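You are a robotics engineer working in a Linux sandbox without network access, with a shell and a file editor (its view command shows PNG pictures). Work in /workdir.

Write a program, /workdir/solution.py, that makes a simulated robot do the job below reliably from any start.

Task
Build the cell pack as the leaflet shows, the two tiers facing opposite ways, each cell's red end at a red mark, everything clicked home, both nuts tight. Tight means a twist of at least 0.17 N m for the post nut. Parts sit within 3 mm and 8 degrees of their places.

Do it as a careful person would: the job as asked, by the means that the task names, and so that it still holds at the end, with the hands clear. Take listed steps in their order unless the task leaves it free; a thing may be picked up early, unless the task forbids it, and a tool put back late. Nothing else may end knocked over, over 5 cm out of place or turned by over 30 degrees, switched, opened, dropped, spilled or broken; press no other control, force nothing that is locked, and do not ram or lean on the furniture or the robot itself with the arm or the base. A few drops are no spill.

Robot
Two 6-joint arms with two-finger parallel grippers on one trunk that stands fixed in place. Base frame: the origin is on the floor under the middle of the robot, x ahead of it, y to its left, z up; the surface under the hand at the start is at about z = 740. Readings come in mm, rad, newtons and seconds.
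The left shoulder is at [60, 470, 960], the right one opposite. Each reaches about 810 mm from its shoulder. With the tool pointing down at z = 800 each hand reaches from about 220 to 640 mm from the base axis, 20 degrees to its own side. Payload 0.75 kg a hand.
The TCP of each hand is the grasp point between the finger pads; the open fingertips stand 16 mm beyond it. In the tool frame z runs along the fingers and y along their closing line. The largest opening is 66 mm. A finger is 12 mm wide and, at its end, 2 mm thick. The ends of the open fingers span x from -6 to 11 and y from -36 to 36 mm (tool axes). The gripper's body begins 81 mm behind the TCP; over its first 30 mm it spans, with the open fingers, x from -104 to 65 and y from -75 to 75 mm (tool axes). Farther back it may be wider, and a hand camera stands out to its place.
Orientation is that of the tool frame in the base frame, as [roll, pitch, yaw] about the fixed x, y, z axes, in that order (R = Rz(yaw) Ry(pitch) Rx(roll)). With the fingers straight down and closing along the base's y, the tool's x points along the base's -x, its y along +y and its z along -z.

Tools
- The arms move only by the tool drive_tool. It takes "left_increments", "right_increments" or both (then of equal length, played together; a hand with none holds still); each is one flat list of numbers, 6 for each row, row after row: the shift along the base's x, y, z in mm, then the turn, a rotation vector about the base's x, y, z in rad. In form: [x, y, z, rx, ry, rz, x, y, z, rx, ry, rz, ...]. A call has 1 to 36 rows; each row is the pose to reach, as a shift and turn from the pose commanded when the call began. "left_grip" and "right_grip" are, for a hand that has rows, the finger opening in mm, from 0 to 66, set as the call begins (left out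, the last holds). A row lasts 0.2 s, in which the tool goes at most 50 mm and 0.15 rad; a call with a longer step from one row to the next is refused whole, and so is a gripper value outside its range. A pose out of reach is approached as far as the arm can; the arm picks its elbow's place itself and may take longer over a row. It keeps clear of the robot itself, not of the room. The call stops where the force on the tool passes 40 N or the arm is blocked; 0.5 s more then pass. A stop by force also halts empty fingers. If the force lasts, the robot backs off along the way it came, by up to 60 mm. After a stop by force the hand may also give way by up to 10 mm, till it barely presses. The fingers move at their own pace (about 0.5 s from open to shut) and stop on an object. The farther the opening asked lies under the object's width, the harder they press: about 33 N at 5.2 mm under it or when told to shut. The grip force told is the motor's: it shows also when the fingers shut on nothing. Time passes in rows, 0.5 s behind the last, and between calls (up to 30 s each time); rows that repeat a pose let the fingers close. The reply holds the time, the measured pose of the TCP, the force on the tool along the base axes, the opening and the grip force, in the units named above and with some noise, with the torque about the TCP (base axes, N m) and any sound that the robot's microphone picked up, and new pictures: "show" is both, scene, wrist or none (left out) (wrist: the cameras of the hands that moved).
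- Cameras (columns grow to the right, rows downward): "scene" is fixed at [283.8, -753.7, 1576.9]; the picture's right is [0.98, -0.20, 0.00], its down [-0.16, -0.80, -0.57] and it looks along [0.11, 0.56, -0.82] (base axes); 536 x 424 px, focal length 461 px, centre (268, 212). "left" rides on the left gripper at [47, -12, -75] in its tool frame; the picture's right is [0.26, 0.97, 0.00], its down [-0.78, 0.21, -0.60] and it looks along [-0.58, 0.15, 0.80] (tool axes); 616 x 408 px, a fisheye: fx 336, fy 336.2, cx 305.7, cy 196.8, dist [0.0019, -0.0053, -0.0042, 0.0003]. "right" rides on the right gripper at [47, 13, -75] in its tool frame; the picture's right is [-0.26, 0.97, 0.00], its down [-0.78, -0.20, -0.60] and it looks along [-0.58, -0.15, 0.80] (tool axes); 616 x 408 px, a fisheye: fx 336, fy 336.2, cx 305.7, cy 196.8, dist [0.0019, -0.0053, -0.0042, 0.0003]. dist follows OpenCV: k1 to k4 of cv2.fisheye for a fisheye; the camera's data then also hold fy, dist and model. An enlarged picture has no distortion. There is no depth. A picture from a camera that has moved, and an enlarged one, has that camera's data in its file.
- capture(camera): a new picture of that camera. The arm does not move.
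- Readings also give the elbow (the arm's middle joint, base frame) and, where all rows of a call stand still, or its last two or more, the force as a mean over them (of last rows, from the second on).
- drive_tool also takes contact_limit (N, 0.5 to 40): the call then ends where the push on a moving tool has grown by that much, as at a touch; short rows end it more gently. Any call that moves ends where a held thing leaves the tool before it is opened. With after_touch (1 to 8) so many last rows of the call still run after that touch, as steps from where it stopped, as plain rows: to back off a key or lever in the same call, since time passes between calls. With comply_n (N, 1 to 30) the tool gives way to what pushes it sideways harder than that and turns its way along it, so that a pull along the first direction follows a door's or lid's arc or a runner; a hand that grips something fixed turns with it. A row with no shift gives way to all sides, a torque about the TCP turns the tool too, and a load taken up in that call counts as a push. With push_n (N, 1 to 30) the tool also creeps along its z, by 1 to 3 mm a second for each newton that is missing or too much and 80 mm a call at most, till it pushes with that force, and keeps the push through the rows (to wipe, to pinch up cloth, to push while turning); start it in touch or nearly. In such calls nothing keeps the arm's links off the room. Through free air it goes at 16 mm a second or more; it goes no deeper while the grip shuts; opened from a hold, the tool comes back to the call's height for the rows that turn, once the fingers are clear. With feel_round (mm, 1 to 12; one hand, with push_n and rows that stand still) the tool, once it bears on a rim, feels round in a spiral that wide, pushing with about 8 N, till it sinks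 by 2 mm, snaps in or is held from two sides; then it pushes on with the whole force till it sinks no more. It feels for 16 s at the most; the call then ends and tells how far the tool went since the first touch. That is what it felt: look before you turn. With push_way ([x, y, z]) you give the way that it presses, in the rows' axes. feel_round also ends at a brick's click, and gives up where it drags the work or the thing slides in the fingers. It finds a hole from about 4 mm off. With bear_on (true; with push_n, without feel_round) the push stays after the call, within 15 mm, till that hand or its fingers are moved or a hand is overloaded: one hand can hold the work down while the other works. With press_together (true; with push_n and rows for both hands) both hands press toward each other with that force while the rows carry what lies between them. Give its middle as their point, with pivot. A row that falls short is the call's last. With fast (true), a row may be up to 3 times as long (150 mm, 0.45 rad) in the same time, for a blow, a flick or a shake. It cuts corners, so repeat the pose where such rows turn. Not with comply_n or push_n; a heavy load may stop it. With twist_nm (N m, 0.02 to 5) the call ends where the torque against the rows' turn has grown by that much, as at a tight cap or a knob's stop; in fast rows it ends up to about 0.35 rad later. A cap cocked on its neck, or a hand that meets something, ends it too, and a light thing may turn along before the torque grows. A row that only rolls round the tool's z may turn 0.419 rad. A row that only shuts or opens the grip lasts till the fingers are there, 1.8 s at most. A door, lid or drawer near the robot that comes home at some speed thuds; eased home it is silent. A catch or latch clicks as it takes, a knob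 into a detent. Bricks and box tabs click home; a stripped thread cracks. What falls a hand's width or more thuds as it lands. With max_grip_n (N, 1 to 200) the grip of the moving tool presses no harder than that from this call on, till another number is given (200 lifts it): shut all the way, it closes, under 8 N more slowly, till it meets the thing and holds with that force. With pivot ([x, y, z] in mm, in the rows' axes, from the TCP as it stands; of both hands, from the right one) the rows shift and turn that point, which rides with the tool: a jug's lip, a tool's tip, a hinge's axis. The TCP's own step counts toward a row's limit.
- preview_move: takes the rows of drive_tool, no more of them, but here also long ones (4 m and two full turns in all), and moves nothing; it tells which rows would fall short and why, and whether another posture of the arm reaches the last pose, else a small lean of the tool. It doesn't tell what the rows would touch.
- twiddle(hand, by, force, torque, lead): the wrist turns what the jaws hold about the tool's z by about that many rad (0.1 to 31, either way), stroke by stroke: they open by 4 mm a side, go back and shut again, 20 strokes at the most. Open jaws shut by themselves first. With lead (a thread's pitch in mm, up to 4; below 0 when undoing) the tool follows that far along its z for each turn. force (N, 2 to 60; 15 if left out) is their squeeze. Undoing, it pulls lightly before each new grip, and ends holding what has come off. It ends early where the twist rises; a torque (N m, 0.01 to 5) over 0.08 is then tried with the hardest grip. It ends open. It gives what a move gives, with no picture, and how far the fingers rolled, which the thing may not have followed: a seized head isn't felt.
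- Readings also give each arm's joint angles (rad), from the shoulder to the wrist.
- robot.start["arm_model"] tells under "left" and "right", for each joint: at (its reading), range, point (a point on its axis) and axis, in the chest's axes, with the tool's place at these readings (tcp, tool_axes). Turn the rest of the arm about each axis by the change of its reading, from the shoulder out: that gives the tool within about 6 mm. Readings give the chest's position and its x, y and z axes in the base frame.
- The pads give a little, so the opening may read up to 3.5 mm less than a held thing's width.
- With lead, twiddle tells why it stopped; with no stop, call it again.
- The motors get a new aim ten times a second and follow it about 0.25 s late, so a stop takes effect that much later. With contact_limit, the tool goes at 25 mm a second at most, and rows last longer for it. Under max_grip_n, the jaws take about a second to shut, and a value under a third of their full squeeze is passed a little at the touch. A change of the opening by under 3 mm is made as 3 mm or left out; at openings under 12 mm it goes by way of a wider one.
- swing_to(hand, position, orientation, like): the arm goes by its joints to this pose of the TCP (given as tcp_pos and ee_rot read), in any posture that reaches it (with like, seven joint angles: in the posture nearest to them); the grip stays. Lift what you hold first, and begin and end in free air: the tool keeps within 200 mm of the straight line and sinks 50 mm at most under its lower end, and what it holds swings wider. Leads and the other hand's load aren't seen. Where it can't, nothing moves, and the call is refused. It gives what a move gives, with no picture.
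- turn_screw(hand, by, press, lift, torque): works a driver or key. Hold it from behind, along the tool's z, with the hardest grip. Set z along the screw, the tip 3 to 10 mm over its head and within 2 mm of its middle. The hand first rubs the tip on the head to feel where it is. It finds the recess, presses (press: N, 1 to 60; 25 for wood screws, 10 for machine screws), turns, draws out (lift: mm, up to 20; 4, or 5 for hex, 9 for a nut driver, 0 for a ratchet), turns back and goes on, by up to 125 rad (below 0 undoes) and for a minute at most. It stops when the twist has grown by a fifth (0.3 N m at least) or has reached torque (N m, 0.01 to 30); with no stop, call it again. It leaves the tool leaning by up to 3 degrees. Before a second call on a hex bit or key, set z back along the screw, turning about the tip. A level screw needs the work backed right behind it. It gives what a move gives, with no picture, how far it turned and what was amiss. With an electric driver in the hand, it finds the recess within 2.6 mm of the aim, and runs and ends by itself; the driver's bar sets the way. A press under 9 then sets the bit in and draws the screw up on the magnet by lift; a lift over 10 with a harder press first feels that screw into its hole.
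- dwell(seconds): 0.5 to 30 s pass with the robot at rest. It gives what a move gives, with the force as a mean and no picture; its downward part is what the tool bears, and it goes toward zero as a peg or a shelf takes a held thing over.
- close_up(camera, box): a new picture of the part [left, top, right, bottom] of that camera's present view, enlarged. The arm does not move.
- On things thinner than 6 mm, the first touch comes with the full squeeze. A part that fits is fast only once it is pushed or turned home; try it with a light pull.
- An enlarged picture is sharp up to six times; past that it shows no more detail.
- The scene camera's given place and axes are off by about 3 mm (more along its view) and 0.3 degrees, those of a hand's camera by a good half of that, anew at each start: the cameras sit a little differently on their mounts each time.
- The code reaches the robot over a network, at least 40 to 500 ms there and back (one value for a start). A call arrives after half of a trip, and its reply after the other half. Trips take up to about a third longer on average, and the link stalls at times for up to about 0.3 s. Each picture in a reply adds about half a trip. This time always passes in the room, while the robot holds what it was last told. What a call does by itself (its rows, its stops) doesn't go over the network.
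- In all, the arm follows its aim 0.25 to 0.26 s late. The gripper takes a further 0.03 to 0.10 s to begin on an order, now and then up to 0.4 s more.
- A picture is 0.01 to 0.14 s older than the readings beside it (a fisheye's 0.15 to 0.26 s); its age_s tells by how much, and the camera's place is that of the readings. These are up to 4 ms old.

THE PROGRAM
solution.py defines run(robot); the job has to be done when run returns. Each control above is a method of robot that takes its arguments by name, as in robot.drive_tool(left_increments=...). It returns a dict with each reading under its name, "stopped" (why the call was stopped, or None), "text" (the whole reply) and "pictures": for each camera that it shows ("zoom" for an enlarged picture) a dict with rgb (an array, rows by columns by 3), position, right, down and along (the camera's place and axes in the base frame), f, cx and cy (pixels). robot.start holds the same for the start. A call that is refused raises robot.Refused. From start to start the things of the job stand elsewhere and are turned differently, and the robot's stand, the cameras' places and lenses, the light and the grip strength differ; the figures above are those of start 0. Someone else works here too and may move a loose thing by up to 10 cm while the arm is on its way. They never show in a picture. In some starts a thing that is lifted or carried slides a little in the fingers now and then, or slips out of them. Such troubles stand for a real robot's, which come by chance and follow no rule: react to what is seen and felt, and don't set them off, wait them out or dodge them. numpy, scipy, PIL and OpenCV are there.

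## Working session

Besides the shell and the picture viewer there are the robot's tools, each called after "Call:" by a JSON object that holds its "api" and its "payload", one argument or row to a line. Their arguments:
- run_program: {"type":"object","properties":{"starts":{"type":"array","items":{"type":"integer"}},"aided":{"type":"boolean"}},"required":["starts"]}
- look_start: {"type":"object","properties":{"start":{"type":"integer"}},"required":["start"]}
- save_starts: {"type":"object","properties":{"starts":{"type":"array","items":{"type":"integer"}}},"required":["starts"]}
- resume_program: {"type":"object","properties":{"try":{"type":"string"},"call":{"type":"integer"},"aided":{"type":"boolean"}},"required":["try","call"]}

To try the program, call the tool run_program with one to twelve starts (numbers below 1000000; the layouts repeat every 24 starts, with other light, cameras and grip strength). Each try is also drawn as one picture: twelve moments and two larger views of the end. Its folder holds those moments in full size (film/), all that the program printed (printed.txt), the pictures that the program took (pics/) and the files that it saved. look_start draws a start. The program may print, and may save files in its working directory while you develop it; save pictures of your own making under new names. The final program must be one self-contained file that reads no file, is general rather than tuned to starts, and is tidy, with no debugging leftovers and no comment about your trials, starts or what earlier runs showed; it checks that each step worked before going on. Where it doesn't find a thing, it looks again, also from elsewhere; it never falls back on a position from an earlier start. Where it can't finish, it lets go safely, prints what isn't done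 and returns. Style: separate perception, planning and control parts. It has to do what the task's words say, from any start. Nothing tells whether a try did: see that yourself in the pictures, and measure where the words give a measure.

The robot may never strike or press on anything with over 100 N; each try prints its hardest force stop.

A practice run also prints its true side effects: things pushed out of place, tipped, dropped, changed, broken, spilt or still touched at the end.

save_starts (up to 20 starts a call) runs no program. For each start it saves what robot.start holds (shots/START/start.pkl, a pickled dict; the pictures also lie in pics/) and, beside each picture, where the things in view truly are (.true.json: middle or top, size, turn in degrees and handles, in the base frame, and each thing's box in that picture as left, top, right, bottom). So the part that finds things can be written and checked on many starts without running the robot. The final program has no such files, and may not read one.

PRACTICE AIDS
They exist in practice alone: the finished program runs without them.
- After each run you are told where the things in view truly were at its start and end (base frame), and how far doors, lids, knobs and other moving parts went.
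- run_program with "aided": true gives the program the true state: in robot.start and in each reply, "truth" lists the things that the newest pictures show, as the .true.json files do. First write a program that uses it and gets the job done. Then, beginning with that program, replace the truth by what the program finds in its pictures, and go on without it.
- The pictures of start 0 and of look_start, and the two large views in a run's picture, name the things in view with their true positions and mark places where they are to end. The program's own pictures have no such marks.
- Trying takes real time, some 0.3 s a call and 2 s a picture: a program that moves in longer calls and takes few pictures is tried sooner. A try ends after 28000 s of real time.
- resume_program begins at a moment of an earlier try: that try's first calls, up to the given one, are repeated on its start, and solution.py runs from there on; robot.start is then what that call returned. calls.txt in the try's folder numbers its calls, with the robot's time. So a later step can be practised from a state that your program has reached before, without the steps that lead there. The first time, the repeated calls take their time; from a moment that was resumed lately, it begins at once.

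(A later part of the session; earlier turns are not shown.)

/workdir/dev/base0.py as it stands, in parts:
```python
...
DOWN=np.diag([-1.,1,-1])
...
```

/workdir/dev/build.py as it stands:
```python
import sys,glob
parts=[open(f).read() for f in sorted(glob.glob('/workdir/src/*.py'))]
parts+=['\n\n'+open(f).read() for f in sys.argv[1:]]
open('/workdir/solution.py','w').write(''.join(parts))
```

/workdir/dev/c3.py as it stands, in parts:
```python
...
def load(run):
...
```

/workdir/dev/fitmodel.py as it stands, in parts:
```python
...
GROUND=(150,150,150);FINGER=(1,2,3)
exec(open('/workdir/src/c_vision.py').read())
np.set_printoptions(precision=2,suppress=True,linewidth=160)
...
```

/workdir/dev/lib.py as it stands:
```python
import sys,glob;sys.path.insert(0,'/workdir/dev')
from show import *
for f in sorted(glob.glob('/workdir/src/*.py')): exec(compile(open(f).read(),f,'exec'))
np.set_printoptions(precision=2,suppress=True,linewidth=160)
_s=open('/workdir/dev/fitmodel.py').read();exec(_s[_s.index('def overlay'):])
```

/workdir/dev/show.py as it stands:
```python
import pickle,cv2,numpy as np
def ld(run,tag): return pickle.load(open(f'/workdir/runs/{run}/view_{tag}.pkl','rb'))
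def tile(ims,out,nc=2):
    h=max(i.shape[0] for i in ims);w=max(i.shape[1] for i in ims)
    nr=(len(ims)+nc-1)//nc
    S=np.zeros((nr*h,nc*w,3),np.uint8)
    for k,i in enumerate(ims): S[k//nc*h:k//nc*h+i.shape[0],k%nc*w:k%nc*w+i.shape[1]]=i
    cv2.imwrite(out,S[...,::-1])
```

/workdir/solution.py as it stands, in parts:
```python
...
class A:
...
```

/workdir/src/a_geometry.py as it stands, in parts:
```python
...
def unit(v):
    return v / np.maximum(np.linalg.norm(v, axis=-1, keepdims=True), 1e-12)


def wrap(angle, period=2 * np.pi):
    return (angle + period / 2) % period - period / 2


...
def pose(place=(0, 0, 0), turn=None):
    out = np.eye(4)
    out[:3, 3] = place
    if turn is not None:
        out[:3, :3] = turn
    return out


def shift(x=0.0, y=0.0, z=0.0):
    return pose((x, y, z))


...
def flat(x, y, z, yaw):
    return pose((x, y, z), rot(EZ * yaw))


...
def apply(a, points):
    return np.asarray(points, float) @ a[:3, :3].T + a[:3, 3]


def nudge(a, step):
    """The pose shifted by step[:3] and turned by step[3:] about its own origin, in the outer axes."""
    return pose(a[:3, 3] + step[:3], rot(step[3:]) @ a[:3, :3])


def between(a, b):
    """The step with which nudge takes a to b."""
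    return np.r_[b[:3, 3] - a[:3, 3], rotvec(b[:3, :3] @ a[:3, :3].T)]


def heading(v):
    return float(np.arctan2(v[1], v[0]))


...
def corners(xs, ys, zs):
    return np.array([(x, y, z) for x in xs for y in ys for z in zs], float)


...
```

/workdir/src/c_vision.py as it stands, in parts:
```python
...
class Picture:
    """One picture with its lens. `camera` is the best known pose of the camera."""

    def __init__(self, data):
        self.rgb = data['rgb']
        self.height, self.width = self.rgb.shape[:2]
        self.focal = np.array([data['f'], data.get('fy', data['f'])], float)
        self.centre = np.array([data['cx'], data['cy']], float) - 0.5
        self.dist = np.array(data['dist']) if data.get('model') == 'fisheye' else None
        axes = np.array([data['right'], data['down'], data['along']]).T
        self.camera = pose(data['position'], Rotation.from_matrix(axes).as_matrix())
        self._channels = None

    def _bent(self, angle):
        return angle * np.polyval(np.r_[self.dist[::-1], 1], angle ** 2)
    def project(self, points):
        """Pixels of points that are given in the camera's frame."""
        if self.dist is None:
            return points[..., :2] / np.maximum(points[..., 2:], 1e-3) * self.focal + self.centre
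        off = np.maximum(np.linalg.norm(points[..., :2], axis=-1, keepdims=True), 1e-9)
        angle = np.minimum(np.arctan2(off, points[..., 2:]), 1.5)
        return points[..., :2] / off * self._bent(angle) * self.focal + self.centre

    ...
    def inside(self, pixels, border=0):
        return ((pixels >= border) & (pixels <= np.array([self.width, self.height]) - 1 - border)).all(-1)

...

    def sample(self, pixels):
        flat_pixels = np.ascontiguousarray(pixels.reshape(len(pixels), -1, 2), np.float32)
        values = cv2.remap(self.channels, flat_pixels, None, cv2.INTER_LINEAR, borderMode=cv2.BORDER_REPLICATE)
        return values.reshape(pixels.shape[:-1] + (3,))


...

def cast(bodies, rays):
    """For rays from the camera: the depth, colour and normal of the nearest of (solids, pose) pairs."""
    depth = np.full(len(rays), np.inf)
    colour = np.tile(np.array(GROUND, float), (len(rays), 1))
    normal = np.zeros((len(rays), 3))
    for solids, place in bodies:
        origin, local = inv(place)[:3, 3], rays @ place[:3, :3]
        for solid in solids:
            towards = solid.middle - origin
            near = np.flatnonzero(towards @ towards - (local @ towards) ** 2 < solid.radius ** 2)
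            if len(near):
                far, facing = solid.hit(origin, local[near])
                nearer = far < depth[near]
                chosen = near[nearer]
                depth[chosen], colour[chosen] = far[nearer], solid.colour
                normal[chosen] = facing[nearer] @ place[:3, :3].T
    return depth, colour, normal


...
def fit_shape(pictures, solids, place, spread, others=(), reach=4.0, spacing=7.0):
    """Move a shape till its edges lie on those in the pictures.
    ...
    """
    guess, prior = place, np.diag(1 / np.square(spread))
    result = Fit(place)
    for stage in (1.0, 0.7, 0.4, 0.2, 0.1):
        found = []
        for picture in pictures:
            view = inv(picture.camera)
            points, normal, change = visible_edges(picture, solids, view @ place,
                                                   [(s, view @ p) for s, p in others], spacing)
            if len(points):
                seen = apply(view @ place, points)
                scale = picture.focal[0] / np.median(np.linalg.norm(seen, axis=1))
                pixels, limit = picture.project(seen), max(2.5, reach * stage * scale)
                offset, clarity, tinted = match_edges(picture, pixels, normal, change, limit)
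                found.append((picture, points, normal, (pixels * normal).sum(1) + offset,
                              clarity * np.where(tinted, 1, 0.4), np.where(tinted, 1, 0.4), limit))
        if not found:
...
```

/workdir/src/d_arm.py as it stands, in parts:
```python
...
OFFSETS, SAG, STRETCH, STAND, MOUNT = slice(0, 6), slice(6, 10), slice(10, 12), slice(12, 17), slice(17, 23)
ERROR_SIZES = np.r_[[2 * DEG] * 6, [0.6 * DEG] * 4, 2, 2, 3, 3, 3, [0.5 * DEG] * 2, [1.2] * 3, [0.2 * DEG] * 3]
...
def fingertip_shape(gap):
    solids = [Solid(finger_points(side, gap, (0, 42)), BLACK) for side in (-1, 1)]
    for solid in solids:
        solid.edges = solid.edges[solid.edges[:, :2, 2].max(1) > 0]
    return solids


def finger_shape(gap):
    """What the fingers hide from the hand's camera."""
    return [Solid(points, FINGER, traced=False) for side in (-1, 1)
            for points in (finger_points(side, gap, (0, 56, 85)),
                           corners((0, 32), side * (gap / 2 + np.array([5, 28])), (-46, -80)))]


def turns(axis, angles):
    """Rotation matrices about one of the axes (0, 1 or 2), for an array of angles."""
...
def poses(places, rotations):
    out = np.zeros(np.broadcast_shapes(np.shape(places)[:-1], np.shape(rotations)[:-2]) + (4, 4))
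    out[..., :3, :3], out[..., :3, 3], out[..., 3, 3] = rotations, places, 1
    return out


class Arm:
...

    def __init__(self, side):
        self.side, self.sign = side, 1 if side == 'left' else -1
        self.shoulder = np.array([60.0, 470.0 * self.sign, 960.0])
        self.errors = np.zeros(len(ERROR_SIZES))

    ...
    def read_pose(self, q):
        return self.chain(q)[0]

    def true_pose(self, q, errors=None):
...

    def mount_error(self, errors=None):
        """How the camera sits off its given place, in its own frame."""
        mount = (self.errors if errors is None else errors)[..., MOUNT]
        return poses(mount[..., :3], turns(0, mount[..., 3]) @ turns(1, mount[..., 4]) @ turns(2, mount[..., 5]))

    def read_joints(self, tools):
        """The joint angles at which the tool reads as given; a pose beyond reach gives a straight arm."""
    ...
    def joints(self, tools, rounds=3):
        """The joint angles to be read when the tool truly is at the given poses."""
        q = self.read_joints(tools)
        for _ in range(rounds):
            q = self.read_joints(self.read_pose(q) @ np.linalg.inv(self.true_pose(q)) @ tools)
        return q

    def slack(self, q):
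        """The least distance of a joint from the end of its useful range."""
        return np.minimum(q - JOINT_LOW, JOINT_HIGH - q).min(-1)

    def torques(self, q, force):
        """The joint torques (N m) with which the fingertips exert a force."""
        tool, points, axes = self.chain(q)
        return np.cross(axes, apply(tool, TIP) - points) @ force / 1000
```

View /workdir/v/a.png

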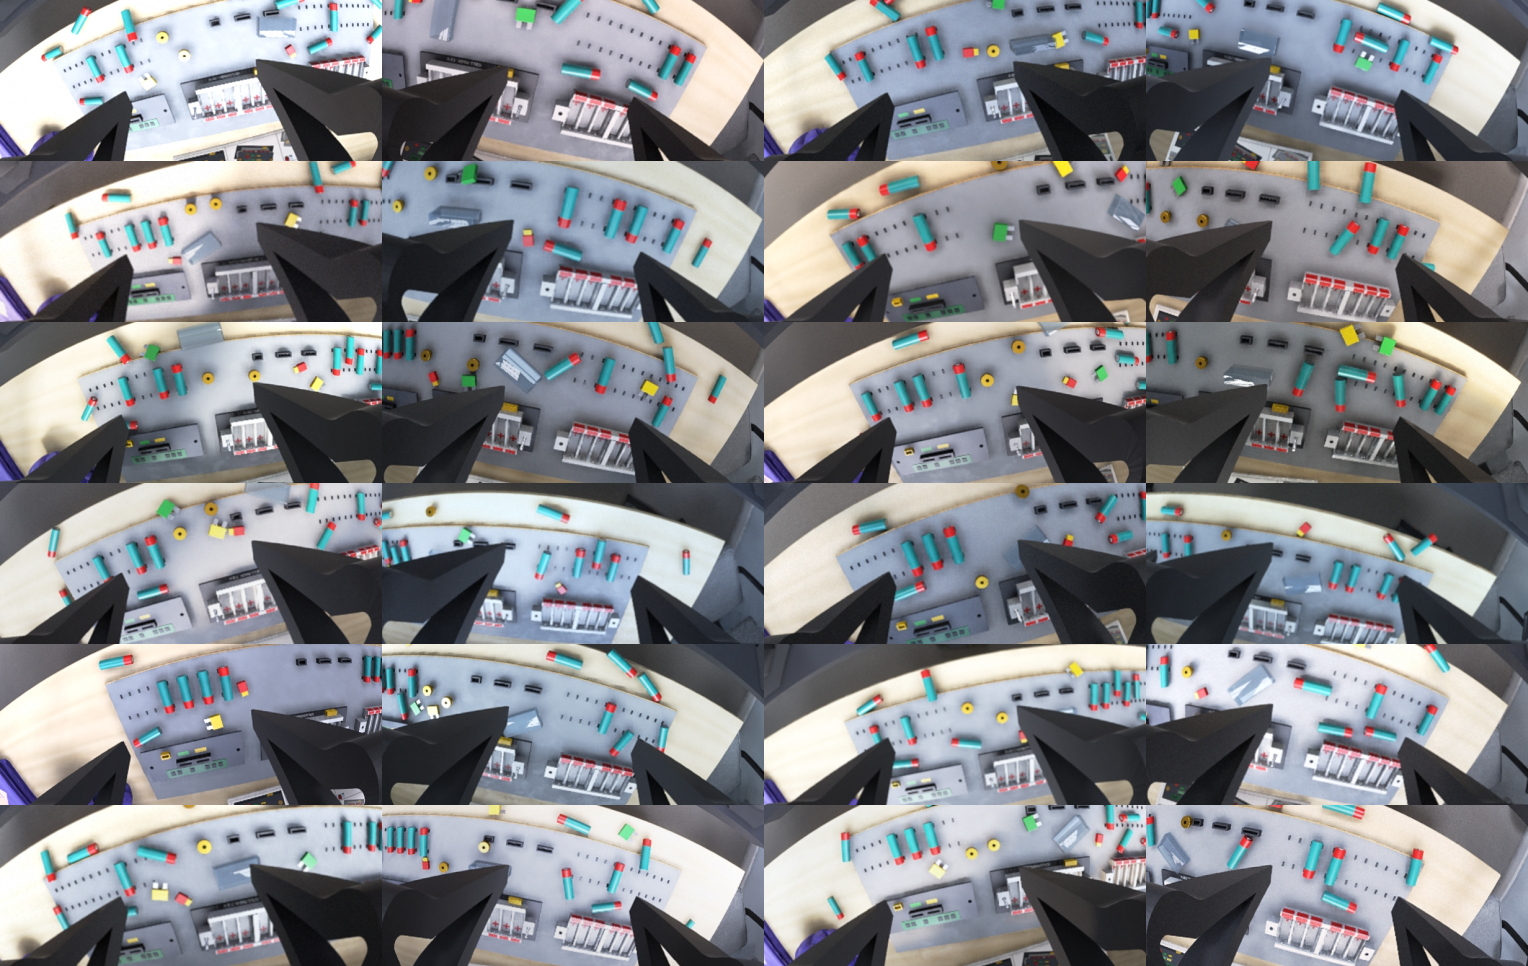

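View /workdir/v/b.png

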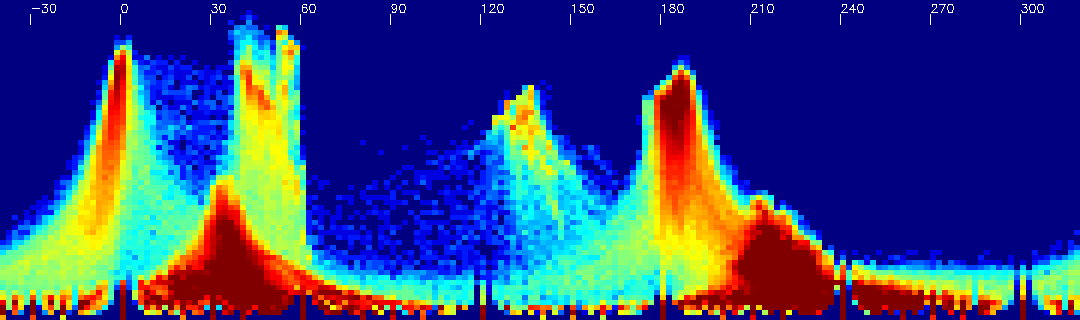

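```bash
cd /workdir; python3 - <<'E'
s=open('src/c_vision.py').read()
s=s.replace('''    def __init__(self, data):
        self.rgb = data['rgb']''','''    def __init__(self, data):
        self.rgb, self.screens = data['rgb'], []''')
s=s.replace('''"""One picture with its lens. `camera` is the best known pose of the camera."""''','''"""One picture with its lens, the best known pose of its `camera`, and the `screens` that hide a part of it."""''')
s=s.replace('''        self._channels = None

    def _bent''','''        self._channels = None

    def _bent''')
s=s.replace('''    def sample(self, pixels):
        flat_pixels = np.ascontiguousarray(pixels.reshape(len(pixels), -1, 2), np.float32)
        values = cv2.remap(self.channels, flat_pixels, None, cv2.INTER_LINEAR, borderMode=cv2.BORDER_REPLICATE)
        return values.reshape(pixels.shape[:-1] + (3,))
''','''    def sample(self, pixels, layers=None):
        flat_pixels = np.ascontiguousarray(pixels.reshape(len(pixels), -1, 2), np.float32)
        values = cv2.remap(self.channels if layers is None else layers, flat_pixels, None, cv2.INTER_LINEAR,
                           borderMode=cv2.BORDER_REPLICATE)
        return values.reshape(pixels.shape[:-1] + (-1,))

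    def clear(self, pixels):
        """Whether pixels lie in the picture and beside the screens."""
        rays = self.rays(pixels.reshape(-1, 2))
        return self.inside(pixels) & np.isinf(cast(self.screens, rays)[0]).reshape(pixels.shape[:-1])
''')
s=s.replace('''def cast(bodies''','''def ramp(value, zero, one):
    return np.clip((value - zero) / (one - zero), 0, 1)


def tints(rgb):
    """How red, gold, green and teal each pixel is, from 0 to 1."""
    hue, saturation, value = cv2.split(cv2.cvtColor(np.asarray(rgb, np.float32) / 255, cv2.COLOR_RGB2HSV))
    wood = 0.25 * ramp(hue, 50, 42)
    return ramp(value, 0.1, 0.18)[..., None] * np.stack([
        ramp(np.abs(wrap(hue + 3, 360)), 24, 16) * ramp(saturation, 0.2, 0.4),
        ramp(np.abs(hue - 51), 17, 12) * ramp(saturation - wood, 0.25, 0.4),
        ramp(np.abs(hue - 134), 32, 22) * ramp(saturation, 0.12, 0.3),
        ramp(np.abs(hue - 184), 18, 12) * ramp(saturation, 0.25, 0.42)], -1).astype(np.float32)


def cast(bodies''')
s=s.replace("[(s, view @ p) for s, p in others], spacing)","[(s, view @ p) for s, p in others] + picture.screens, spacing)")
s+='''

def search_shape(picture, solids, place, level, size, reach, yaws, step):
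    """Slide and turn a shape on its level till its colours match the picture's best. Returns the match and the pose.

    `size` is half the shape's extent and `reach` how far it may slide (both along x and y).
    """
    def grid(half):
        xs, ys = (np.arange(-n, n + 1) * step for n in np.ceil(np.array(half) / step))
        return np.stack(np.broadcast_arrays(xs[:, None] + place[0, 3], ys + place[1, 3], level), -1)

    def looks(rgb, known):
        light = rgb.mean(-1)
        light = (light - np.median(light[known])) / 250 if known.any() else 0 * light
        return (np.dstack([tints(rgb), light]) * known[..., None]).astype(np.float32)

    def correlate(a, b):
        return sum(cv2.matchTemplate(a[..., k], b[..., k], cv2.TM_CCORR) for k in range(a.shape[2]))

    view, window = inv(picture.camera), grid(size)
    pixels = picture.pixels(grid(np.add(size, reach)))
    known = picture.clear(pixels)
    seen = looks(picture.sample(pixels, picture.rgb).astype(np.float32), known)
    energy = correlate((seen ** 2).sum(-1, keepdims=True), np.ones(window.shape[:2] + (1,), np.float32))
    rays, best = unit(apply(view, window).reshape(-1, 3)), (-1.0, place)
    for yaw in yaws:
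        turned = nudge(place, np.r_[0, 0, 0, 0, 0, yaw])
        drawn = looks(cast([(solids, view @ turned)], rays)[1].reshape(window.shape), np.ones(window.shape[:2], bool))
        match = correlate(seen, drawn) / np.sqrt((np.maximum(energy, 0) + 0.3 * (drawn ** 2).sum()) * (drawn ** 2).sum() + 1e-6)
        at = np.unravel_index(match.argmax(), match.shape)
        if match[at] > best[0]:
            best = float(match[at]), shift(*((at - (np.array(match.shape) - 1) / 2) * step)) @ turned
    return best
'''
open('src/c_vision.py','w').write(s)
s=open('src/d_arm.py').read()
s=s.replace('''    def __init__(self, side):
        self.side, self.sign = side, 1 if side == 'left' else -1
''','''    def __init__(self, side, given_mount):
        self.side, self.sign, self.given_mount = side, 1 if side == 'left' else -1, given_mount
''')
s=s.replace('''    def mount_error(self, errors=None):
        """How the camera sits off its given place, in its own frame."""
        mount = (self.errors if errors is None else errors)[..., MOUNT]
        return poses(mount[..., :3], turns(0, mount[..., 3]) @ turns(1, mount[..., 4]) @ turns(2, mount[..., 5]))
''','''    def mount(self, errors=None):
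        """The camera's true pose in the tool's frame."""
        off = (self.errors if errors is None else errors)[..., MOUNT]
        return self.given_mount @ poses(off[..., :3], turns(0, off[..., 3]) @ turns(1, off[..., 4]) @ turns(2, off[..., 5]))
''')
s+='''

class Calibration:
    """Estimates the arms' errors together with the places of the level parts that their cameras have seen."""

    def __init__(self, arms):
        self.arms, self.places, self.guesses, self.sightings = arms, [], [], []

    def add_place(self, guess):
        self.places.append(guess)
        self.guesses.append(guess)
        return len(self.places) - 1

    def add_sighting(self, arm, q, camera, fit, index):
        """A fit of the part at place `index`, or with neither q nor index of the arm's own fingertips."""
        floor = np.diag(np.square([0.05] * 3 + [0.05 * DEG] * 3 if q is None else [0.3] * 3 + [0.15 * DEG] * 3))
        weight = np.linalg.inv(np.linalg.inv(6 * fit.information + 1e-6 * np.eye(6)) + floor)
        self.sightings.append((arm, q, inv(camera) @ fit.place, weight, index))

    def solve(self, rounds=3):
        count = len(ERROR_SIZES)
        probes = np.vstack([np.zeros(count), np.diag(ERROR_SIZES) * 0.01])
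        first = count * len(self.arms)
        sizes = np.r_[np.tile(ERROR_SIZES, len(self.arms)), np.tile([40, 40, 10 * DEG], len(self.places))]
        for _ in range(rounds):
            state = np.concatenate([arm.errors for arm in self.arms]
                                   + [between(g, p)[[0, 1, 5]] for g, p in zip(self.guesses, self.places)])
            matrix, vector, misses = np.diag(1 / sizes ** 2), -state / sizes ** 2, []
            for arm, q, seen, weight, index in self.sightings:
                errors = arm.errors + probes
                found = arm.mount(errors) @ seen if q is None else arm.true_pose(q, errors) @ arm.mount(errors) @ seen
                turned = found[1:, :3, :3] @ found[0, :3, :3].T
                rate = np.zeros((6, len(sizes)))
                at = count * self.arms.index(arm)
                rate[:, at:at + count] = np.vstack([(found[1:, :3, 3] - found[0, :3, 3]).T,
                                                    turned[:, (2, 0, 1), (1, 2, 0)].T]) / (ERROR_SIZES * 0.01)
                if index is not None:
                    rate[(0, 1, 5), first + 3 * index + np.arange(3)] = -1
                miss = between(found[0], np.eye(4) if index is None else self.places[index])
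                misses.append(miss @ weight @ miss)
                trusted = rate.T @ weight / (1 + misses[-1] / 15)
                matrix += trusted @ rate
                vector += trusted @ miss
            step = np.linalg.solve(matrix, vector)
            for k, arm in enumerate(self.arms):
                arm.errors = arm.errors + step[count * k:count * (k + 1)]
            self.places = [nudge(p, np.r_[x, y, 0, 0, 0, yaw]) for p, (x, y, yaw) in zip(self.places, step[first:].reshape(-1, 3))]
        return misses
'''
open('src/d_arm.py','w').write(s)
E
cat > /tmp/a.py <<'E'
exec(open('/workdir/dev/lib.py').read())
import base0 as b0,json,time
O={'pack base':(BASE,750,776.6,0),'upper cell holder':(HOLDER,750,772.6,np.pi),'fuse deck':(DECK,758,764,0)}
for s in range(24):
    st=pickle.load(open(f'shots/{s}/start.pkl','rb'));pic=Picture(st['pictures']['scene'])
    L=json.load(open(f'shots/{s}/pics/000_scene.true.json'));L=L if isinstance(L,list) else L['things'];out=[]
    t=time.time()
    for n,(S,z,lv,yaw) in O.items():
        T=[t_ for t_ in L if t_['name']==n]
        m,p=search_shape(pic,S,flat(550,0,z,yaw),lv,(70,125),(120,520),[0],3)
        m,p=search_shape(pic,S,p,lv,(70,125),(20,20),np.arange(-2,3)*3*DEG,2)
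        out.append('%.2f %s'%(m,(p[:2,3]-T[0]['centre'][:2]).round() if T else '?'))
    print(s,*out,'%.1f'%(time.time()-t),sep=' | ')
E
python3 /tmp/a.py
```

```text
0 | 0.17 [ 152. -371.] | 0.08 [ 131. -612.] | 0.00 [110. 715.] | 0.3
1 | -0.06 [131. -55.] | -0.06 [ 125. -315.] | -0.03 [-29. 691.] | 0.3
2 | 0.52 [ 1. -4.] | 0.30 [  85. -271.] | 0.63 [-5. -5.] | 0.3
3 | 0.36 [5. 1.] | 0.32 [ 0. -6.] | 0.68 [ 0. -4.] | 0.3
4 | 0.35 [5. 7.] | 0.30 [1. 6.] | 0.69 [-1.  3.] | 0.3
5 | 0.37 [7. 0.] | 0.25 [  87. -269.] | 0.24 [ 0. -1.] | 0.2
6 | 0.04 [2. 5.] | 0.50 [7. 6.] | 0.64 [5. 2.] | 0.3
7 | 0.16 [-79. 465.] | 0.49 [ 5. -5.] | 0.50 [ 0. -4.] | 0.2
8 | -0.04 [ 24. 583.] | 0.04 [ 73. 313.] | 0.47 [-1. -6.] | 0.3
9 | 0.34 [13.  9.] | 0.30 [  97. -255.] | 0.67 [6. 3.] | 0.3
10 | 0.36 [1. 3.] | 0.39 [-6.  4.] | 0.06 [-60. 546.] | 0.3
11 | 0.46 [9. 2.] | 0.34 [5. 1.] | 0.68 [4. 0.] | 0.3
12 | 0.62 [6. 8.] | 0.51 [0. 7.] | 0.66 [1. 4.] | 0.3
13 | 0.29 [-75. 490.] | 0.32 [-88. 224.] | 0.33 [-11.   0.] | 0.3
14 | 0.33 [3. 6.] | 0.15 [ -70. -755.] | 0.48 [-1. -1.] | 0.3
15 | 0.53 [3. 0.] | 0.38 [ 0. -1.] | 0.68 [-2. -3.] | 0.3
16 | 0.36 [0. 0.] | 0.31 [-5. -6.] | 0.64 [-5. -2.] | 0.3
17 | 0.17 [-83. 271.] | 0.37 [-1.  4.] | 0.65 [1. 3.] | 0.3
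18 | 0.44 [ 5. -7.] | 0.34 [  2. -17.] | 0.66 [-1. -7.] | 0.3
19 | 0.39 [8. 5.] | 0.42 [4. 5.] | 0.34 [3. 7.] | 0.3
20 | 0.33 [-1. -1.] | 0.22 [-8. -8.] | 0.46 [-7. -6.] | 0.3
21 | 0.37 [5. 5.] | 0.39 [ -2. 225.] | 0.23 [-2. -1.] | 0.3
22 | 0.46 [1. 2.] | 0.36 [-4. -2.] | 0.71 [-4. -2.] | 0.3
23 | 0.40 [10. 10.] | 0.03 [-125. -775.] | 0.53 [5. 4.] | 0.3
```

```bash
cd /workdir; cat > src/h_control.py <<'E'


# =====================================================================================
# Control
# =====================================================================================

ROW_SHIFT, ROW_TURN, MOST_ROWS = 40.0, 0.135, 34
# A joint moves only once its command leads it by this much, downwards and upwards (rad).
USUAL_LEAD = np.array([[-5, -44, -20, -8, -8, -7], [5, -4, 6, 8, 8, 7]]) / 1000


class Link:
    """Passes calls to the robot and keeps its last reply."""

    def __init__(self, robot):
        self.robot, self.reply = robot, robot.start

    def call(self, tool, **arguments):
        self.reply = getattr(self.robot, tool)(**arguments)
        return self.reply


class Hand:
    """Moves one arm along paths of joint angles, making up for the joints' friction, and takes its pictures."""

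    def __init__(self, link, side):
        self.link, self.side = link, side
        self.arm = Arm(side, inv(self.reading) @ Picture(link.reply['pictures'][side]).camera)
        self.lead = USUAL_LEAD.copy()
        self.aim = self.q + self.lead.mean(0)

    def read(self, name):
        return self.link.reply[f'{self.side}_{name}']

    @property
    def reading(self):
        return pose(self.read('tcp_pos'), Rotation.from_euler('xyz', self.read('ee_rot')).as_matrix())

    @property
    def q(self):
        return self.arm.read_joints(self.reading)

    @property
    def tool(self):
        return self.arm.true_pose(self.q)

    @property
    def gap(self):
        return self.read('finger_gap')

    def command(self, aims, grip=None, **options):
        """Send the motors through joint aims, one for each row or as many more as the rows' limits need."""
        rows, last = [], self.aim
        for aim in aims:
            step = between(*self.arm.read_pose(np.array([last, aim])))
            count = int(max(np.linalg.norm(step[:3]) / ROW_SHIFT, np.linalg.norm(step[3:]) / ROW_TURN)) + 1
            rows += list(np.linspace(last, aim, count + 1)[1:])
            last = aim
        if grip is not None:
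            options[f'{self.side}_grip'] = float(grip)
        heard = ''
        while rows:
            start = self.arm.read_pose(self.aim)
            steps = [between(start, p) for p in self.arm.read_pose(np.array(rows[:MOST_ROWS]))]
            count = next((k for k, step in enumerate(steps) if np.linalg.norm(step[3:]) > 2.9), len(steps))
            reply = self.link.call('drive_tool', **{f'{self.side}_increments': np.ravel(steps[:count]).tolist()}, **options)
            heard += reply['text']
            if reply['stopped']:
                self.aim = self.q + self.lead.mean(0)
                break
            self.aim, rows = rows[count - 1], rows[count:]
        return heard

    def follow(self, path, rest=0, **options):
        """Go through joint angles, one for each row."""
        at, lead, way, aims = self.q, self.aim - self.q, np.zeros(6), []
        start = at
        for q in path:
            moves = np.abs(q - at) > 0.0007
            way, at = np.where(moves, np.sign(q - at), way), np.where(moves, q, at)
            lead = np.where(moves, np.where(way > 0, self.lead[1], self.lead[0]), lead)
            aims.append(q + lead)
        heard = self.command(aims + aims[-1:] * rest, **options)
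        if not self.link.reply['stopped']:
            change = np.clip(self.aim - self.q - np.where(way > 0, self.lead[1], self.lead[0]), -0.03, 0.03)
            self.lead += change * (way != 0)
        return heard

    def settle(self, tool, within=0.4, tries=5):
        """Bring the fingertips to a pose in small corrections. Returns how far off they remain."""
        for attempt in range(tries + 1):
            miss = np.linalg.norm(apply(self.tool, TIP) - apply(tool, TIP))
            if miss < within or attempt == tries:
                return miss
            self.follow([self.arm.joints(tool)], rest=1)

    def picture(self, around_point=None, radius=None):
        """A new picture of the hand's camera: the whole, or the enlarged part round a point."""
        if around_point is None:
            picture = Picture(self.link.call('capture', camera=self.side)['pictures'][self.side])
        else:
            wide = Picture(self.link.robot.start['pictures'][self.side])
            seen = apply(inv(self.tool @ self.arm.mount()), around_point)
            half = np.clip(wide.focal[0] * radius / np.linalg.norm(seen), 40, wide.height / 2)
            middle = np.clip(wide.project(seen), half, np.array([wide.width, wide.height]) - half)
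            frame = [int(v) for v in np.r_[middle - half, middle + half]]
            picture = Picture(self.link.call('close_up', camera=self.side, box=frame)['pictures']['zoom'])
        picture.camera = self.tool @ self.arm.mount()
        picture.screens = [(finger_shape(self.gap), inv(self.arm.mount()))]
        return picture
E
cat > dev/x1.py <<'E'
import pickle,time
def turn_of(yaw,tilt=0,towards=0):
    return rot(np.array([np.sin(towards),-np.cos(towards),0])*tilt)@rot(EZ*yaw)@DOWN
BODY=np.vstack([corners((-104,65),(-75,75),(-81,-130)),corners((-6,11),(-36,36),(16,))])
def view_tool(arm,target,turn,dist,lean=24*DEG):
    cam=arm.given_mount[:3,3];sight=unit(np.array([-np.sin(lean),-cam[1]/150,np.cos(lean)]))
    return pose(target-turn@(cam+dist*sight),turn)
def plan_view(arm,target,turn,dist):
    c=[]
    for t in np.arange(0,61,6)*DEG:
        for a in np.arange(0,360,30)*DEG:
            T=view_tool(arm,target,rot(np.array([np.sin(a),-np.cos(a),0])*t)@turn,dist);P=apply(T,BODY)
            if P[:,2].min()>845 and P[:,0].max()<665:
                s=arm.slack(arm.joints(T,1))
                if s>.03: c.append((t-min(s,.2)*.3,T))
        if c: return min(c,key=lambda x:x[0])[1]
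def glide(h,q1,pace=1.):
    q0=h.q;T=h.arm.read_pose(np.linspace(q0,q1,11));st=np.array([between(a,b) for a,b in zip(T,T[1:])])
    n=int(max(np.linalg.norm(st[:,:3],axis=1).max()/38,np.linalg.norm(st[:,3:],axis=1).max()/.13)*10/pace)+1
    s=np.r_[np.arange(1,n)/n,1-.45/n,1-.12/n,1]
    return q0+s[:,None]*(q1-q0)
def run(robot):
    link=Link(robot);H={s:Hand(link,s) for s in('left','right')};cal=Calibration([h.arm for h in H.values()]);LOG=[];SAVE=[]
    for h in H.values():
        oc=h.command
        def cmd(aims,h=h,oc=oc,**k):
            r=oc(aims,**k);LOG.append((h.side,TAG[0],link.reply['t'],h.aim.copy(),h.q,h.lead.copy(),h.read('force'),link.reply['stopped']));return r
        h.command=cmd
    TAG=['go'];P={};PARK={s:H[s].arm.joints(pose((330,H[s].arm.sign*480,980),DOWN)) for s in H}
    for s,h in H.items(): h.follow(glide(h,PARK[s]))
    O={'base':(BASE,750,776.6,0),'holder':(HOLDER,750,772.6,np.pi),'deck':(DECK,758,764,0)}
    def sight(h,pic,names,reach):
        for n in names:
            S,z,lv,yaw=O[n];pl=cal.places[P[n]]
            px=pic.pixels(pl[:3,3])
            if not pic.inside(px,10) or np.linalg.norm(pl[:3,3]-pic.camera[:3,3])>450: continue
            m,g=search_shape(pic,S,pl,lv,(70,125),(reach,reach),np.arange(-1,2)*3*DEG,1.5)
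            f=fit_shape([pic],S,g,[10,10,10,.07,.07,.07],reach=4);f=fit_shape([pic],S,f.place,[10,10,10,.07,.07,.07],reach=2)
            ok=f.share>.62 and f.count>60
            if ok: cal.add_sighting(h.arm,h.q,pic.camera,f,P[n])
            out.write(f'{h.side} {n} m {m:.2f} share {f.share:.2f} {f.count} innov {between(pl,f.place)*[1,1,1,57,57,57]}\n')
        cal.solve(2)
    out=open('log.txt','w');np.set_printoptions(precision=2,suppress=True,linewidth=160)
    for s,h in H.items():
        sg=h.arm.sign;own='holder' if sg>0 else 'deck'
        h.follow(glide(h,h.arm.joints(pose((330,sg*110,1000),turn_of(0,18*DEG)))),rest=1,grip=66)
        pic=h.picture();SAVE.append((s,h.q,h.gap,pic))
        cam=pic.camera;scr=pic.screens;pic.camera=h.arm.mount();pic.screens=[]
        f=fit_shape([pic],fingertip_shape(h.gap),np.eye(4),[2,2,2,.004,.004,.004],reach=4,spacing=4)
        cal.add_sighting(h.arm,None,pic.camera,f,None);pic.camera=cam;pic.screens=scr;out.write(f'fingers {f.share:.2f} {f.place[:3,3]}\n')
        for n in('base',own):
            S,z,lv,yaw=O[n]
            if n not in P:
                m,p=search_shape(pic,S,flat(550,0,z,yaw),lv,(70,125),(120,520),[0],3);P[n]=cal.add_place(p);out.write(f'found {n} {m:.2f} {p[:3,3]}\n')
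            if n=='base': pic.screens=scr+[(BASE,inv(cam)@cal.places[P[n]])]
        pic.screens=scr
        sight(h,pic,('base',own),35)
        for n,yaw,tilt,tow,d in ((own,0,0,0,210),(own,70,20,90,170),(own,-70,25,-90,170),(own,0,35,0,200),('base',-50,30,-60,190),('base',30,20,-60,200),('base',-100,25,-90,170)):
            T=plan_view(h.arm,cal.places[P[n]][:3,3]+[0,sg*30*(n=='base'),15],turn_of(sg*yaw*DEG,tilt*DEG,sg*tow*DEG),d)
            if T is None: T=plan_view(h.arm,cal.places[P[n]][:3,3]+[0,sg*60*(n=='base'),15],turn_of(sg*yaw*DEG,tilt*DEG,sg*tow*DEG),300)
            if T is None: out.write('no view\n');continue
            h.follow(glide(h,h.arm.joints(T)),rest=1);pic=h.picture();SAVE.append((s,h.q,h.gap,pic));sight(h,pic,('base',own),24)
        # servo test
        rng=np.random.default_rng(0)
        for p,R in(((470,sg*90,880),turn_of(0,20*DEG)),((330,sg*300,860),turn_of(1.))):
            for k in range(6):
                T=pose(np.array(p)+rng.uniform(-8,8,3)*[1,1,.3],R)
                TAG[0]='go'
                if k%3==0: h.follow(glide(h,h.arm.joints(shift(z=30)@T)))
                TAG[0]='approach';h.follow(glide(h,h.arm.joints(T),.5),rest=1);TAG[0]='settle';e=[]
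                for it in range(5):
                    e.append(np.linalg.norm(apply(h.tool,TIP)-apply(T,TIP)));h.settle(T,0.0,1)
                out.write(f'servo {np.array(e)} lead {(h.lead*1e3).round().astype(int).tolist()}\n')
        TAG[0]='go';h.follow(glide(h,PARK[s]))
    for n in P: out.write(f'{n} {cal.places[P[n]][:3,3]} {heading(cal.places[P[n]][:,0])/DEG:.2f}\n')
    out.write(f'misses {np.sort(cal.solve(1))}\n')
    for h in H.values(): out.write(f'{h.arm.errors/ERROR_SIZES}\n')
    # press test on the deck's block
    h=H['right'];D=cal.places[P['deck']];T=pose(apply(D,(0,0,BLOCK_TOP)),DOWN)@shift(*-TIP)
    h.follow(glide(h,h.arm.joints(shift(z=60)@T)),grip=0);h.follow(glide(h,h.arm.joints(shift(z=8)@T),.4));h.settle(shift(z=4)@T);h.follow(glide(h,h.arm.joints(shift(z=-2)@T),.1))
    a0=h.aim.copy();tq=h.arm.torques(h.q,-EZ);out.write(f'tq {tq}\n');TAG[0]='press'
    for F in (0,2,4,6,9,12,15,20,25,30,20,10,0):
        h.command([a0+F*tq/np.array([80,80,80,10,10,10])]*3)
        out.write(f'F {F} f {h.read("mean force") if "right_mean force" in link.reply else h.read("force")} tq {h.read("wrist_torque")} off {between(T,h.tool)*[1,1,1,57,57,57]} e {(h.aim-h.q)*1e3} {link.reply["stopped"]}\n')
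        if F in(0,15,30): SAVE.append(('press%d'%F,h.q,h.gap,h.picture()))
        if link.reply['stopped']: break
    TAG[0]='go';h.follow(glide(h,h.arm.joints(shift(z=60)@T)))
    pickle.dump((LOG,[(a,b,c,{k:v for k,v in p.__dict__.items() if k not in('screens','_channels')}) for a,b,c,p in SAVE],{s:(h.arm.errors,h.arm.given_mount) for s,h in H.items()},{n:cal.places[i] for n,i in P.items()}),open('x1.pkl','wb'));out.close()
E
python3 dev/build.py dev/x1.py; python3 -c "import solution"
```

```text
(no output)
```

Call:
{"api": "run_program", "payload": {
  "starts": [0,16]
}}

```text
start 0: the program crashed; ended at 12 s after 4 calls; force stops 0; side effects: none; picture: runs/011_start0/film.png
truly, at the start (base frame, mm): pack base middle [520.0, -122.0, 782.0], turned -91.0 degrees; upper cell holder middle [527.0, 148.0, 761.0], turned 89.0 degrees; fuse deck middle [519.0, -392.0, 767.0], turned -91.0 degrees; lithium cell middle [333.0, 23.0, 759.0], turned 10.0 degrees; lithium cell middle [442.0, 91.0, 759.0], turned 15.0 degrees; lithium cell middle [377.0, 131.0, 759.0], turned 89.0 degrees; lithium cell middle [266.0, 127.0, 749.0], turned 0.0 degrees; lithium cell middle [334.0, 272.0, 759.0], turned 149.0 degrees; lithium cell middle [427.0, 278.0, 759.0], turned -144.0 degrees; lithium cell middle [308.0, -295.0, 759.0], turned -87.0 degrees; lithium cell middle [370.0, -332.0, 759.0], turned -91.0 degrees; lithium cell middle [255.0, -393.0, 749.0], turned 32.0 degrees; lithium cell middle [369.0, -408.0, 759.0], turned -91.0 degrees; lithium cell middle [441.0, -463.0, 759.0], turned 166.0 degrees; lithium cell middle [291.0, -506.0, 749.0], turned 177.0 degrees; post nut middle [401.0, -210.0, 758.0], turned 174.0 degrees
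truly, at the end (base frame, mm): pack base middle [520.0, -122.0, 782.0], turned -91.0 degrees; upper cell holder middle [527.0, 148.0, 761.0], turned 89.0 degrees; fuse deck middle [519.0, -392.0, 767.0], turned -91.0 degrees; lithium cell middle [333.0, 23.0, 759.0], turned 10.0 degrees; lithium cell middle [442.0, 91.0, 759.0], turned 15.0 degrees; lithium cell middle [377.0, 131.0, 759.0], turned 89.0 degrees; lithium cell middle [266.0, 127.0, 749.0], turned 0.0 degrees; lithium cell middle [334.0, 272.0, 759.0], turned 149.0 degrees; lithium cell middle [427.0, 278.0, 759.0], turned -144.0 degrees; lithium cell middle [308.0, -295.0, 759.0], turned -87.0 degrees; lithium cell middle [370.0, -332.0, 759.0], turned -91.0 degrees; lithium cell middle [255.0, -393.0, 749.0], turned 32.0 degrees; lithium cell middle [369.0, -408.0, 759.0], turned -91.0 degrees; lithium cell middle [441.0, -463.0, 759.0], turned 166.0 degrees; lithium cell middle [291.0, -506.0, 749.0], turned 177.0 degrees; post nut middle [401.0, -210.0, 758.0], turned 174.0 degrees
Traceback (most recent call last):
  File "solution.py", line 761, in run
    pic=h.picture();SAVE.append((s,h.q,h.gap,pic))
  File "solution.py", line 710, in picture
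    picture.camera = self.tool @ self.arm.mount()
                     ^^^^^^^^^
  File "solution.py", line 647, in tool
    return self.arm.true_pose(self.q)
                              ^^^^^^
  File "solution.py", line 643, in q
    return self.arm.read_joints(self.reading)
                                ^^^^^^^^^^^^
  File "solution.py", line 639, in reading
    return pose(self.read('tcp_pos'), Rotation.from_euler('xyz', self.read('ee_rot')).as_matrix())
                ~~~~~~~~~^^^^^^^^^^^
  File "solution.py", line 635, in read
    return self.link.reply[f'{self.side}_{name}']
           ~~~~~~~~~~~~~~~^^^^^^^^^^^^^^^^^^^^^^^
KeyError: 'left_tcp_pos'

start 16: the program crashed; ended at 12 s after 4 calls; force stops 0; side effects: none; picture: runs/011_start16/film.png
truly, at the start (base frame, mm): pack base middle [579.0, -161.0, 782.0], turned -91.0 degrees; upper cell holder middle [585.0, 109.0, 761.0], turned 89.0 degrees; fuse deck middle [579.0, -431.0, 767.0], turned -91.0 degrees; lithium cell middle [434.0, 16.0, 759.0], turned -91.0 degrees; lithium cell middle [434.0, 54.0, 759.0], turned -91.0 degrees; lithium cell middle [435.0, 92.0, 759.0], turned 89.0 degrees; lithium cell middle [358.0, 174.0, 749.0], turned -168.0 degrees; lithium cell middle [497.0, 234.0, 759.0], turned -43.0 degrees; lithium cell middle [366.0, 257.0, 749.0], turned 90.0 degrees; lithium cell middle [430.0, -334.0, 759.0], turned 89.0 degrees; lithium cell middle [429.0, -372.0, 759.0], turned -91.0 degrees; lithium cell middle [429.0, -410.0, 759.0], turned -91.0 degrees; lithium cell middle [428.0, -448.0, 759.0], turned -91.0 degrees; lithium cell middle [501.0, -513.0, 759.0], turned -165.0 degrees; lithium cell middle [335.0, -518.0, 749.0], turned -10.0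 degrees; post nut middle [336.0, -211.0, 748.0], turned 45.0 degrees
truly, at the end (base frame, mm): pack base middle [579.0, -161.0, 782.0], turned -91.0 degrees; upper cell holder middle [585.0, 109.0, 761.0], turned 89.0 degrees; fuse deck middle [579.0, -431.0, 767.0], turned -91.0 degrees; lithium cell middle [434.0, 16.0, 759.0], turned -91.0 degrees; lithium cell middle [434.0, 54.0, 759.0], turned -91.0 degrees; lithium cell middle [435.0, 92.0, 759.0], turned 89.0 degrees; lithium cell middle [358.0, 174.0, 749.0], turned -168.0 degrees; lithium cell middle [497.0, 234.0, 759.0], turned -43.0 degrees; lithium cell middle [366.0, 257.0, 749.0], turned 90.0 degrees; lithium cell middle [430.0, -334.0, 759.0], turned 89.0 degrees; lithium cell middle [429.0, -372.0, 759.0], turned -91.0 degrees; lithium cell middle [429.0, -410.0, 759.0], turned -91.0 degrees; lithium cell middle [428.0, -448.0, 759.0], turned -91.0 degrees; lithium cell middle [501.0, -513.0, 759.0], turned -165.0 degrees; lithium cell middle [335.0, -518.0, 749.0], turned -10.0 degrees; post nut middle [336.0, -211.0, 748.0], turned 45.0 degrees
Traceback (most recent call last):
  File "solution.py", line 761, in run
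    pic=h.picture();SAVE.append((s,h.q,h.gap,pic))
  File "solution.py", line 710, in picture
    picture.camera = self.tool @ self.arm.mount()
                     ^^^^^^^^^
  File "solution.py", line 647, in tool
    return self.arm.true_pose(self.q)
                              ^^^^^^
  File "solution.py", line 643, in q
    return self.arm.read_joints(self.reading)
                                ^^^^^^^^^^^^
  File "solution.py", line 639, in reading
    return pose(self.read('tcp_pos'), Rotation.from_euler('xyz', self.read('ee_rot')).as_matrix())
                ~~~~~~~~~^^^^^^^^^^^
  File "solution.py", line 635, in read
    return self.link.reply[f'{self.side}_{name}']
           ~~~~~~~~~~~~~~~^^^^^^^^^^^^^^^^^^^^^^^
KeyError: 'left_tcp_pos'
```

```bash
cd /workdir; python3 - <<'E'
s=open('src/h_control.py').read()
s=s.replace('''        self.robot, self.reply = robot, robot.start

    def call(self, tool, **arguments):
        self.reply = getattr(self.robot, tool)(**arguments)
        return self.reply
''','''        self.robot, self.reply = robot, dict(robot.start)

    def call(self, tool, **arguments):
        self.reply.update(getattr(self.robot, tool)(**arguments))
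        return self.reply
''').replace("keeps its last reply","keeps the newest of each reading")
s=s.replace('''        self.arm = Arm(side, inv(self.reading) @ Picture(link.reply['pictures'][side]).camera)
''','''        self.lens = Picture(link.reply['pictures'][side])
        self.arm, self.mounts = Arm(side, inv(self.reading) @ self.lens.camera), 1
''')
i=s.index('    def picture(')
s=s[:i]+'''    def picture(self, point=None, radius=None):
        """A new picture of the hand's camera: the whole, or the enlarged part round a point."""
        if point is None:
            self.command([self.aim], show='wrist')
            picture = Picture(self.link.reply['pictures'][self.side])
            self.mounts += 1
            self.arm.given_mount = nudge(self.arm.given_mount,
                                         between(self.arm.given_mount, inv(self.reading) @ picture.camera) / self.mounts)
        else:
            seen = apply(inv(self.tool @ self.arm.mount()), point)
            half = np.clip(self.lens.focal[0] * radius / np.linalg.norm(seen), 40, self.lens.height / 2)
            middle = np.clip(self.lens.project(seen), half, np.array([self.lens.width, self.lens.height]) - half)
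            frame = [int(v) for v in np.r_[middle - half, middle + half]]
            picture = Picture(self.link.call('close_up', camera=self.side, box=frame)['pictures']['zoom'])
        picture.arm, picture.q = self.arm, self.arm.read_joints(picture.camera @ inv(self.arm.given_mount))
        picture.camera = self.arm.true_pose(picture.q) @ self.arm.mount()
        picture.screens = [(finger_shape(self.gap), inv(self.arm.mount()))]
        return picture
'''
open('src/h_control.py','w').write(s)
s=open('dev/x1.py').read()
s=s.replace("cal.add_sighting(h.arm,h.q,","cal.add_sighting(h.arm,pic.q,").replace(",rest=1,grip=66",",grip=66").replace("T)),rest=1);pic=h.picture()","T)));pic=h.picture()").replace("'_channels')","'_channels','arm')")
open('dev/x1.py','w').write(s)
E
cat > dev/mock.py <<'E'
# kinematic stand-in for the robot, only to catch python errors
import sys,pickle,numpy as np,runpy
from scipy.spatial.transform import Rotation as Rot
class Mock:
    class Refused(Exception): pass
    def __init__(s,n=0):
        s.start=pickle.load(open(f'/workdir/shots/{n}/start.pkl','rb'));s.r=dict(s.start);s.r['stopped']=None;s.r['text']='';s.n=0;s.M={}
        for h in('left','right'):
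            p=s.start['pictures'][h];R,t=s.T(h);s.M[h]=(R.T@np.array([p['right'],p['down'],p['along']]).T,R.T@(p['position']-t))
    def T(s,h): return Rot.from_euler('xyz',s.r[h+'_ee_rot']).as_matrix(),np.array(s.r[h+'_tcp_pos'])
    def pic(s,h):
        p=dict(s.start['pictures'][h])
        if h=='scene': return p
        R,t=s.T(h);A=R@s.M[h][0];p.update(position=t+R@s.M[h][1],right=A[:,0],down=A[:,1],along=A[:,2]);return p
    def drive_tool(s,**k):
        s.n+=1;s.r['pictures']={}
        for h in('left','right'):
            if h+'_increments' in k:
                r=np.reshape(k[h+'_increments'],(-1,6));d=np.diff(np.vstack([np.zeros(6),r]),axis=0);assert len(r)<=36 and np.isfinite(r).all()
                assert np.linalg.norm(d[:,:3],axis=1).max()<=50
                Q=Rot.from_rotvec(np.vstack([np.zeros(3),r[:,3:]]));assert (Q[1:]*Q[:-1].inv()).magnitude().max()<=.15
                R,t=s.T(h);s.r[h+'_tcp_pos']=list(t+r[-1,:3]);s.r[h+'_ee_rot']=list((Rot.from_rotvec(r[-1,3:])*Rot.from_matrix(R)).as_euler('xyz'));s.r['t']+=.5+.2*len(r)
                if h+'_grip' in k: s.r[h+'_finger_gap']=k[h+'_grip']
                s.r['pictures'][h]=s.pic(h)
        return dict(s.r)
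    def close_up(s,camera,box): return {'pictures':{'zoom':s.pic(camera)},'text':'','stopped':None}
    def capture(s,camera): return {'pictures':{camera:s.pic(camera)},'text':'','stopped':None}
    def dwell(s,**k): return dict(s.r)
    twiddle=dwell
if __name__=='__main__':
    import os;os.makedirs('/tmp/mock',exist_ok=True);os.chdir('/tmp/mock');m=Mock();runpy.run_path('/workdir/solution.py')['run'](m);print('mock ok',m.n,m.r['t'])
E
python3 dev/build.py dev/x1.py; python3 dev/mock.py
```

```text
mock ok 214 278.60000000000065
```

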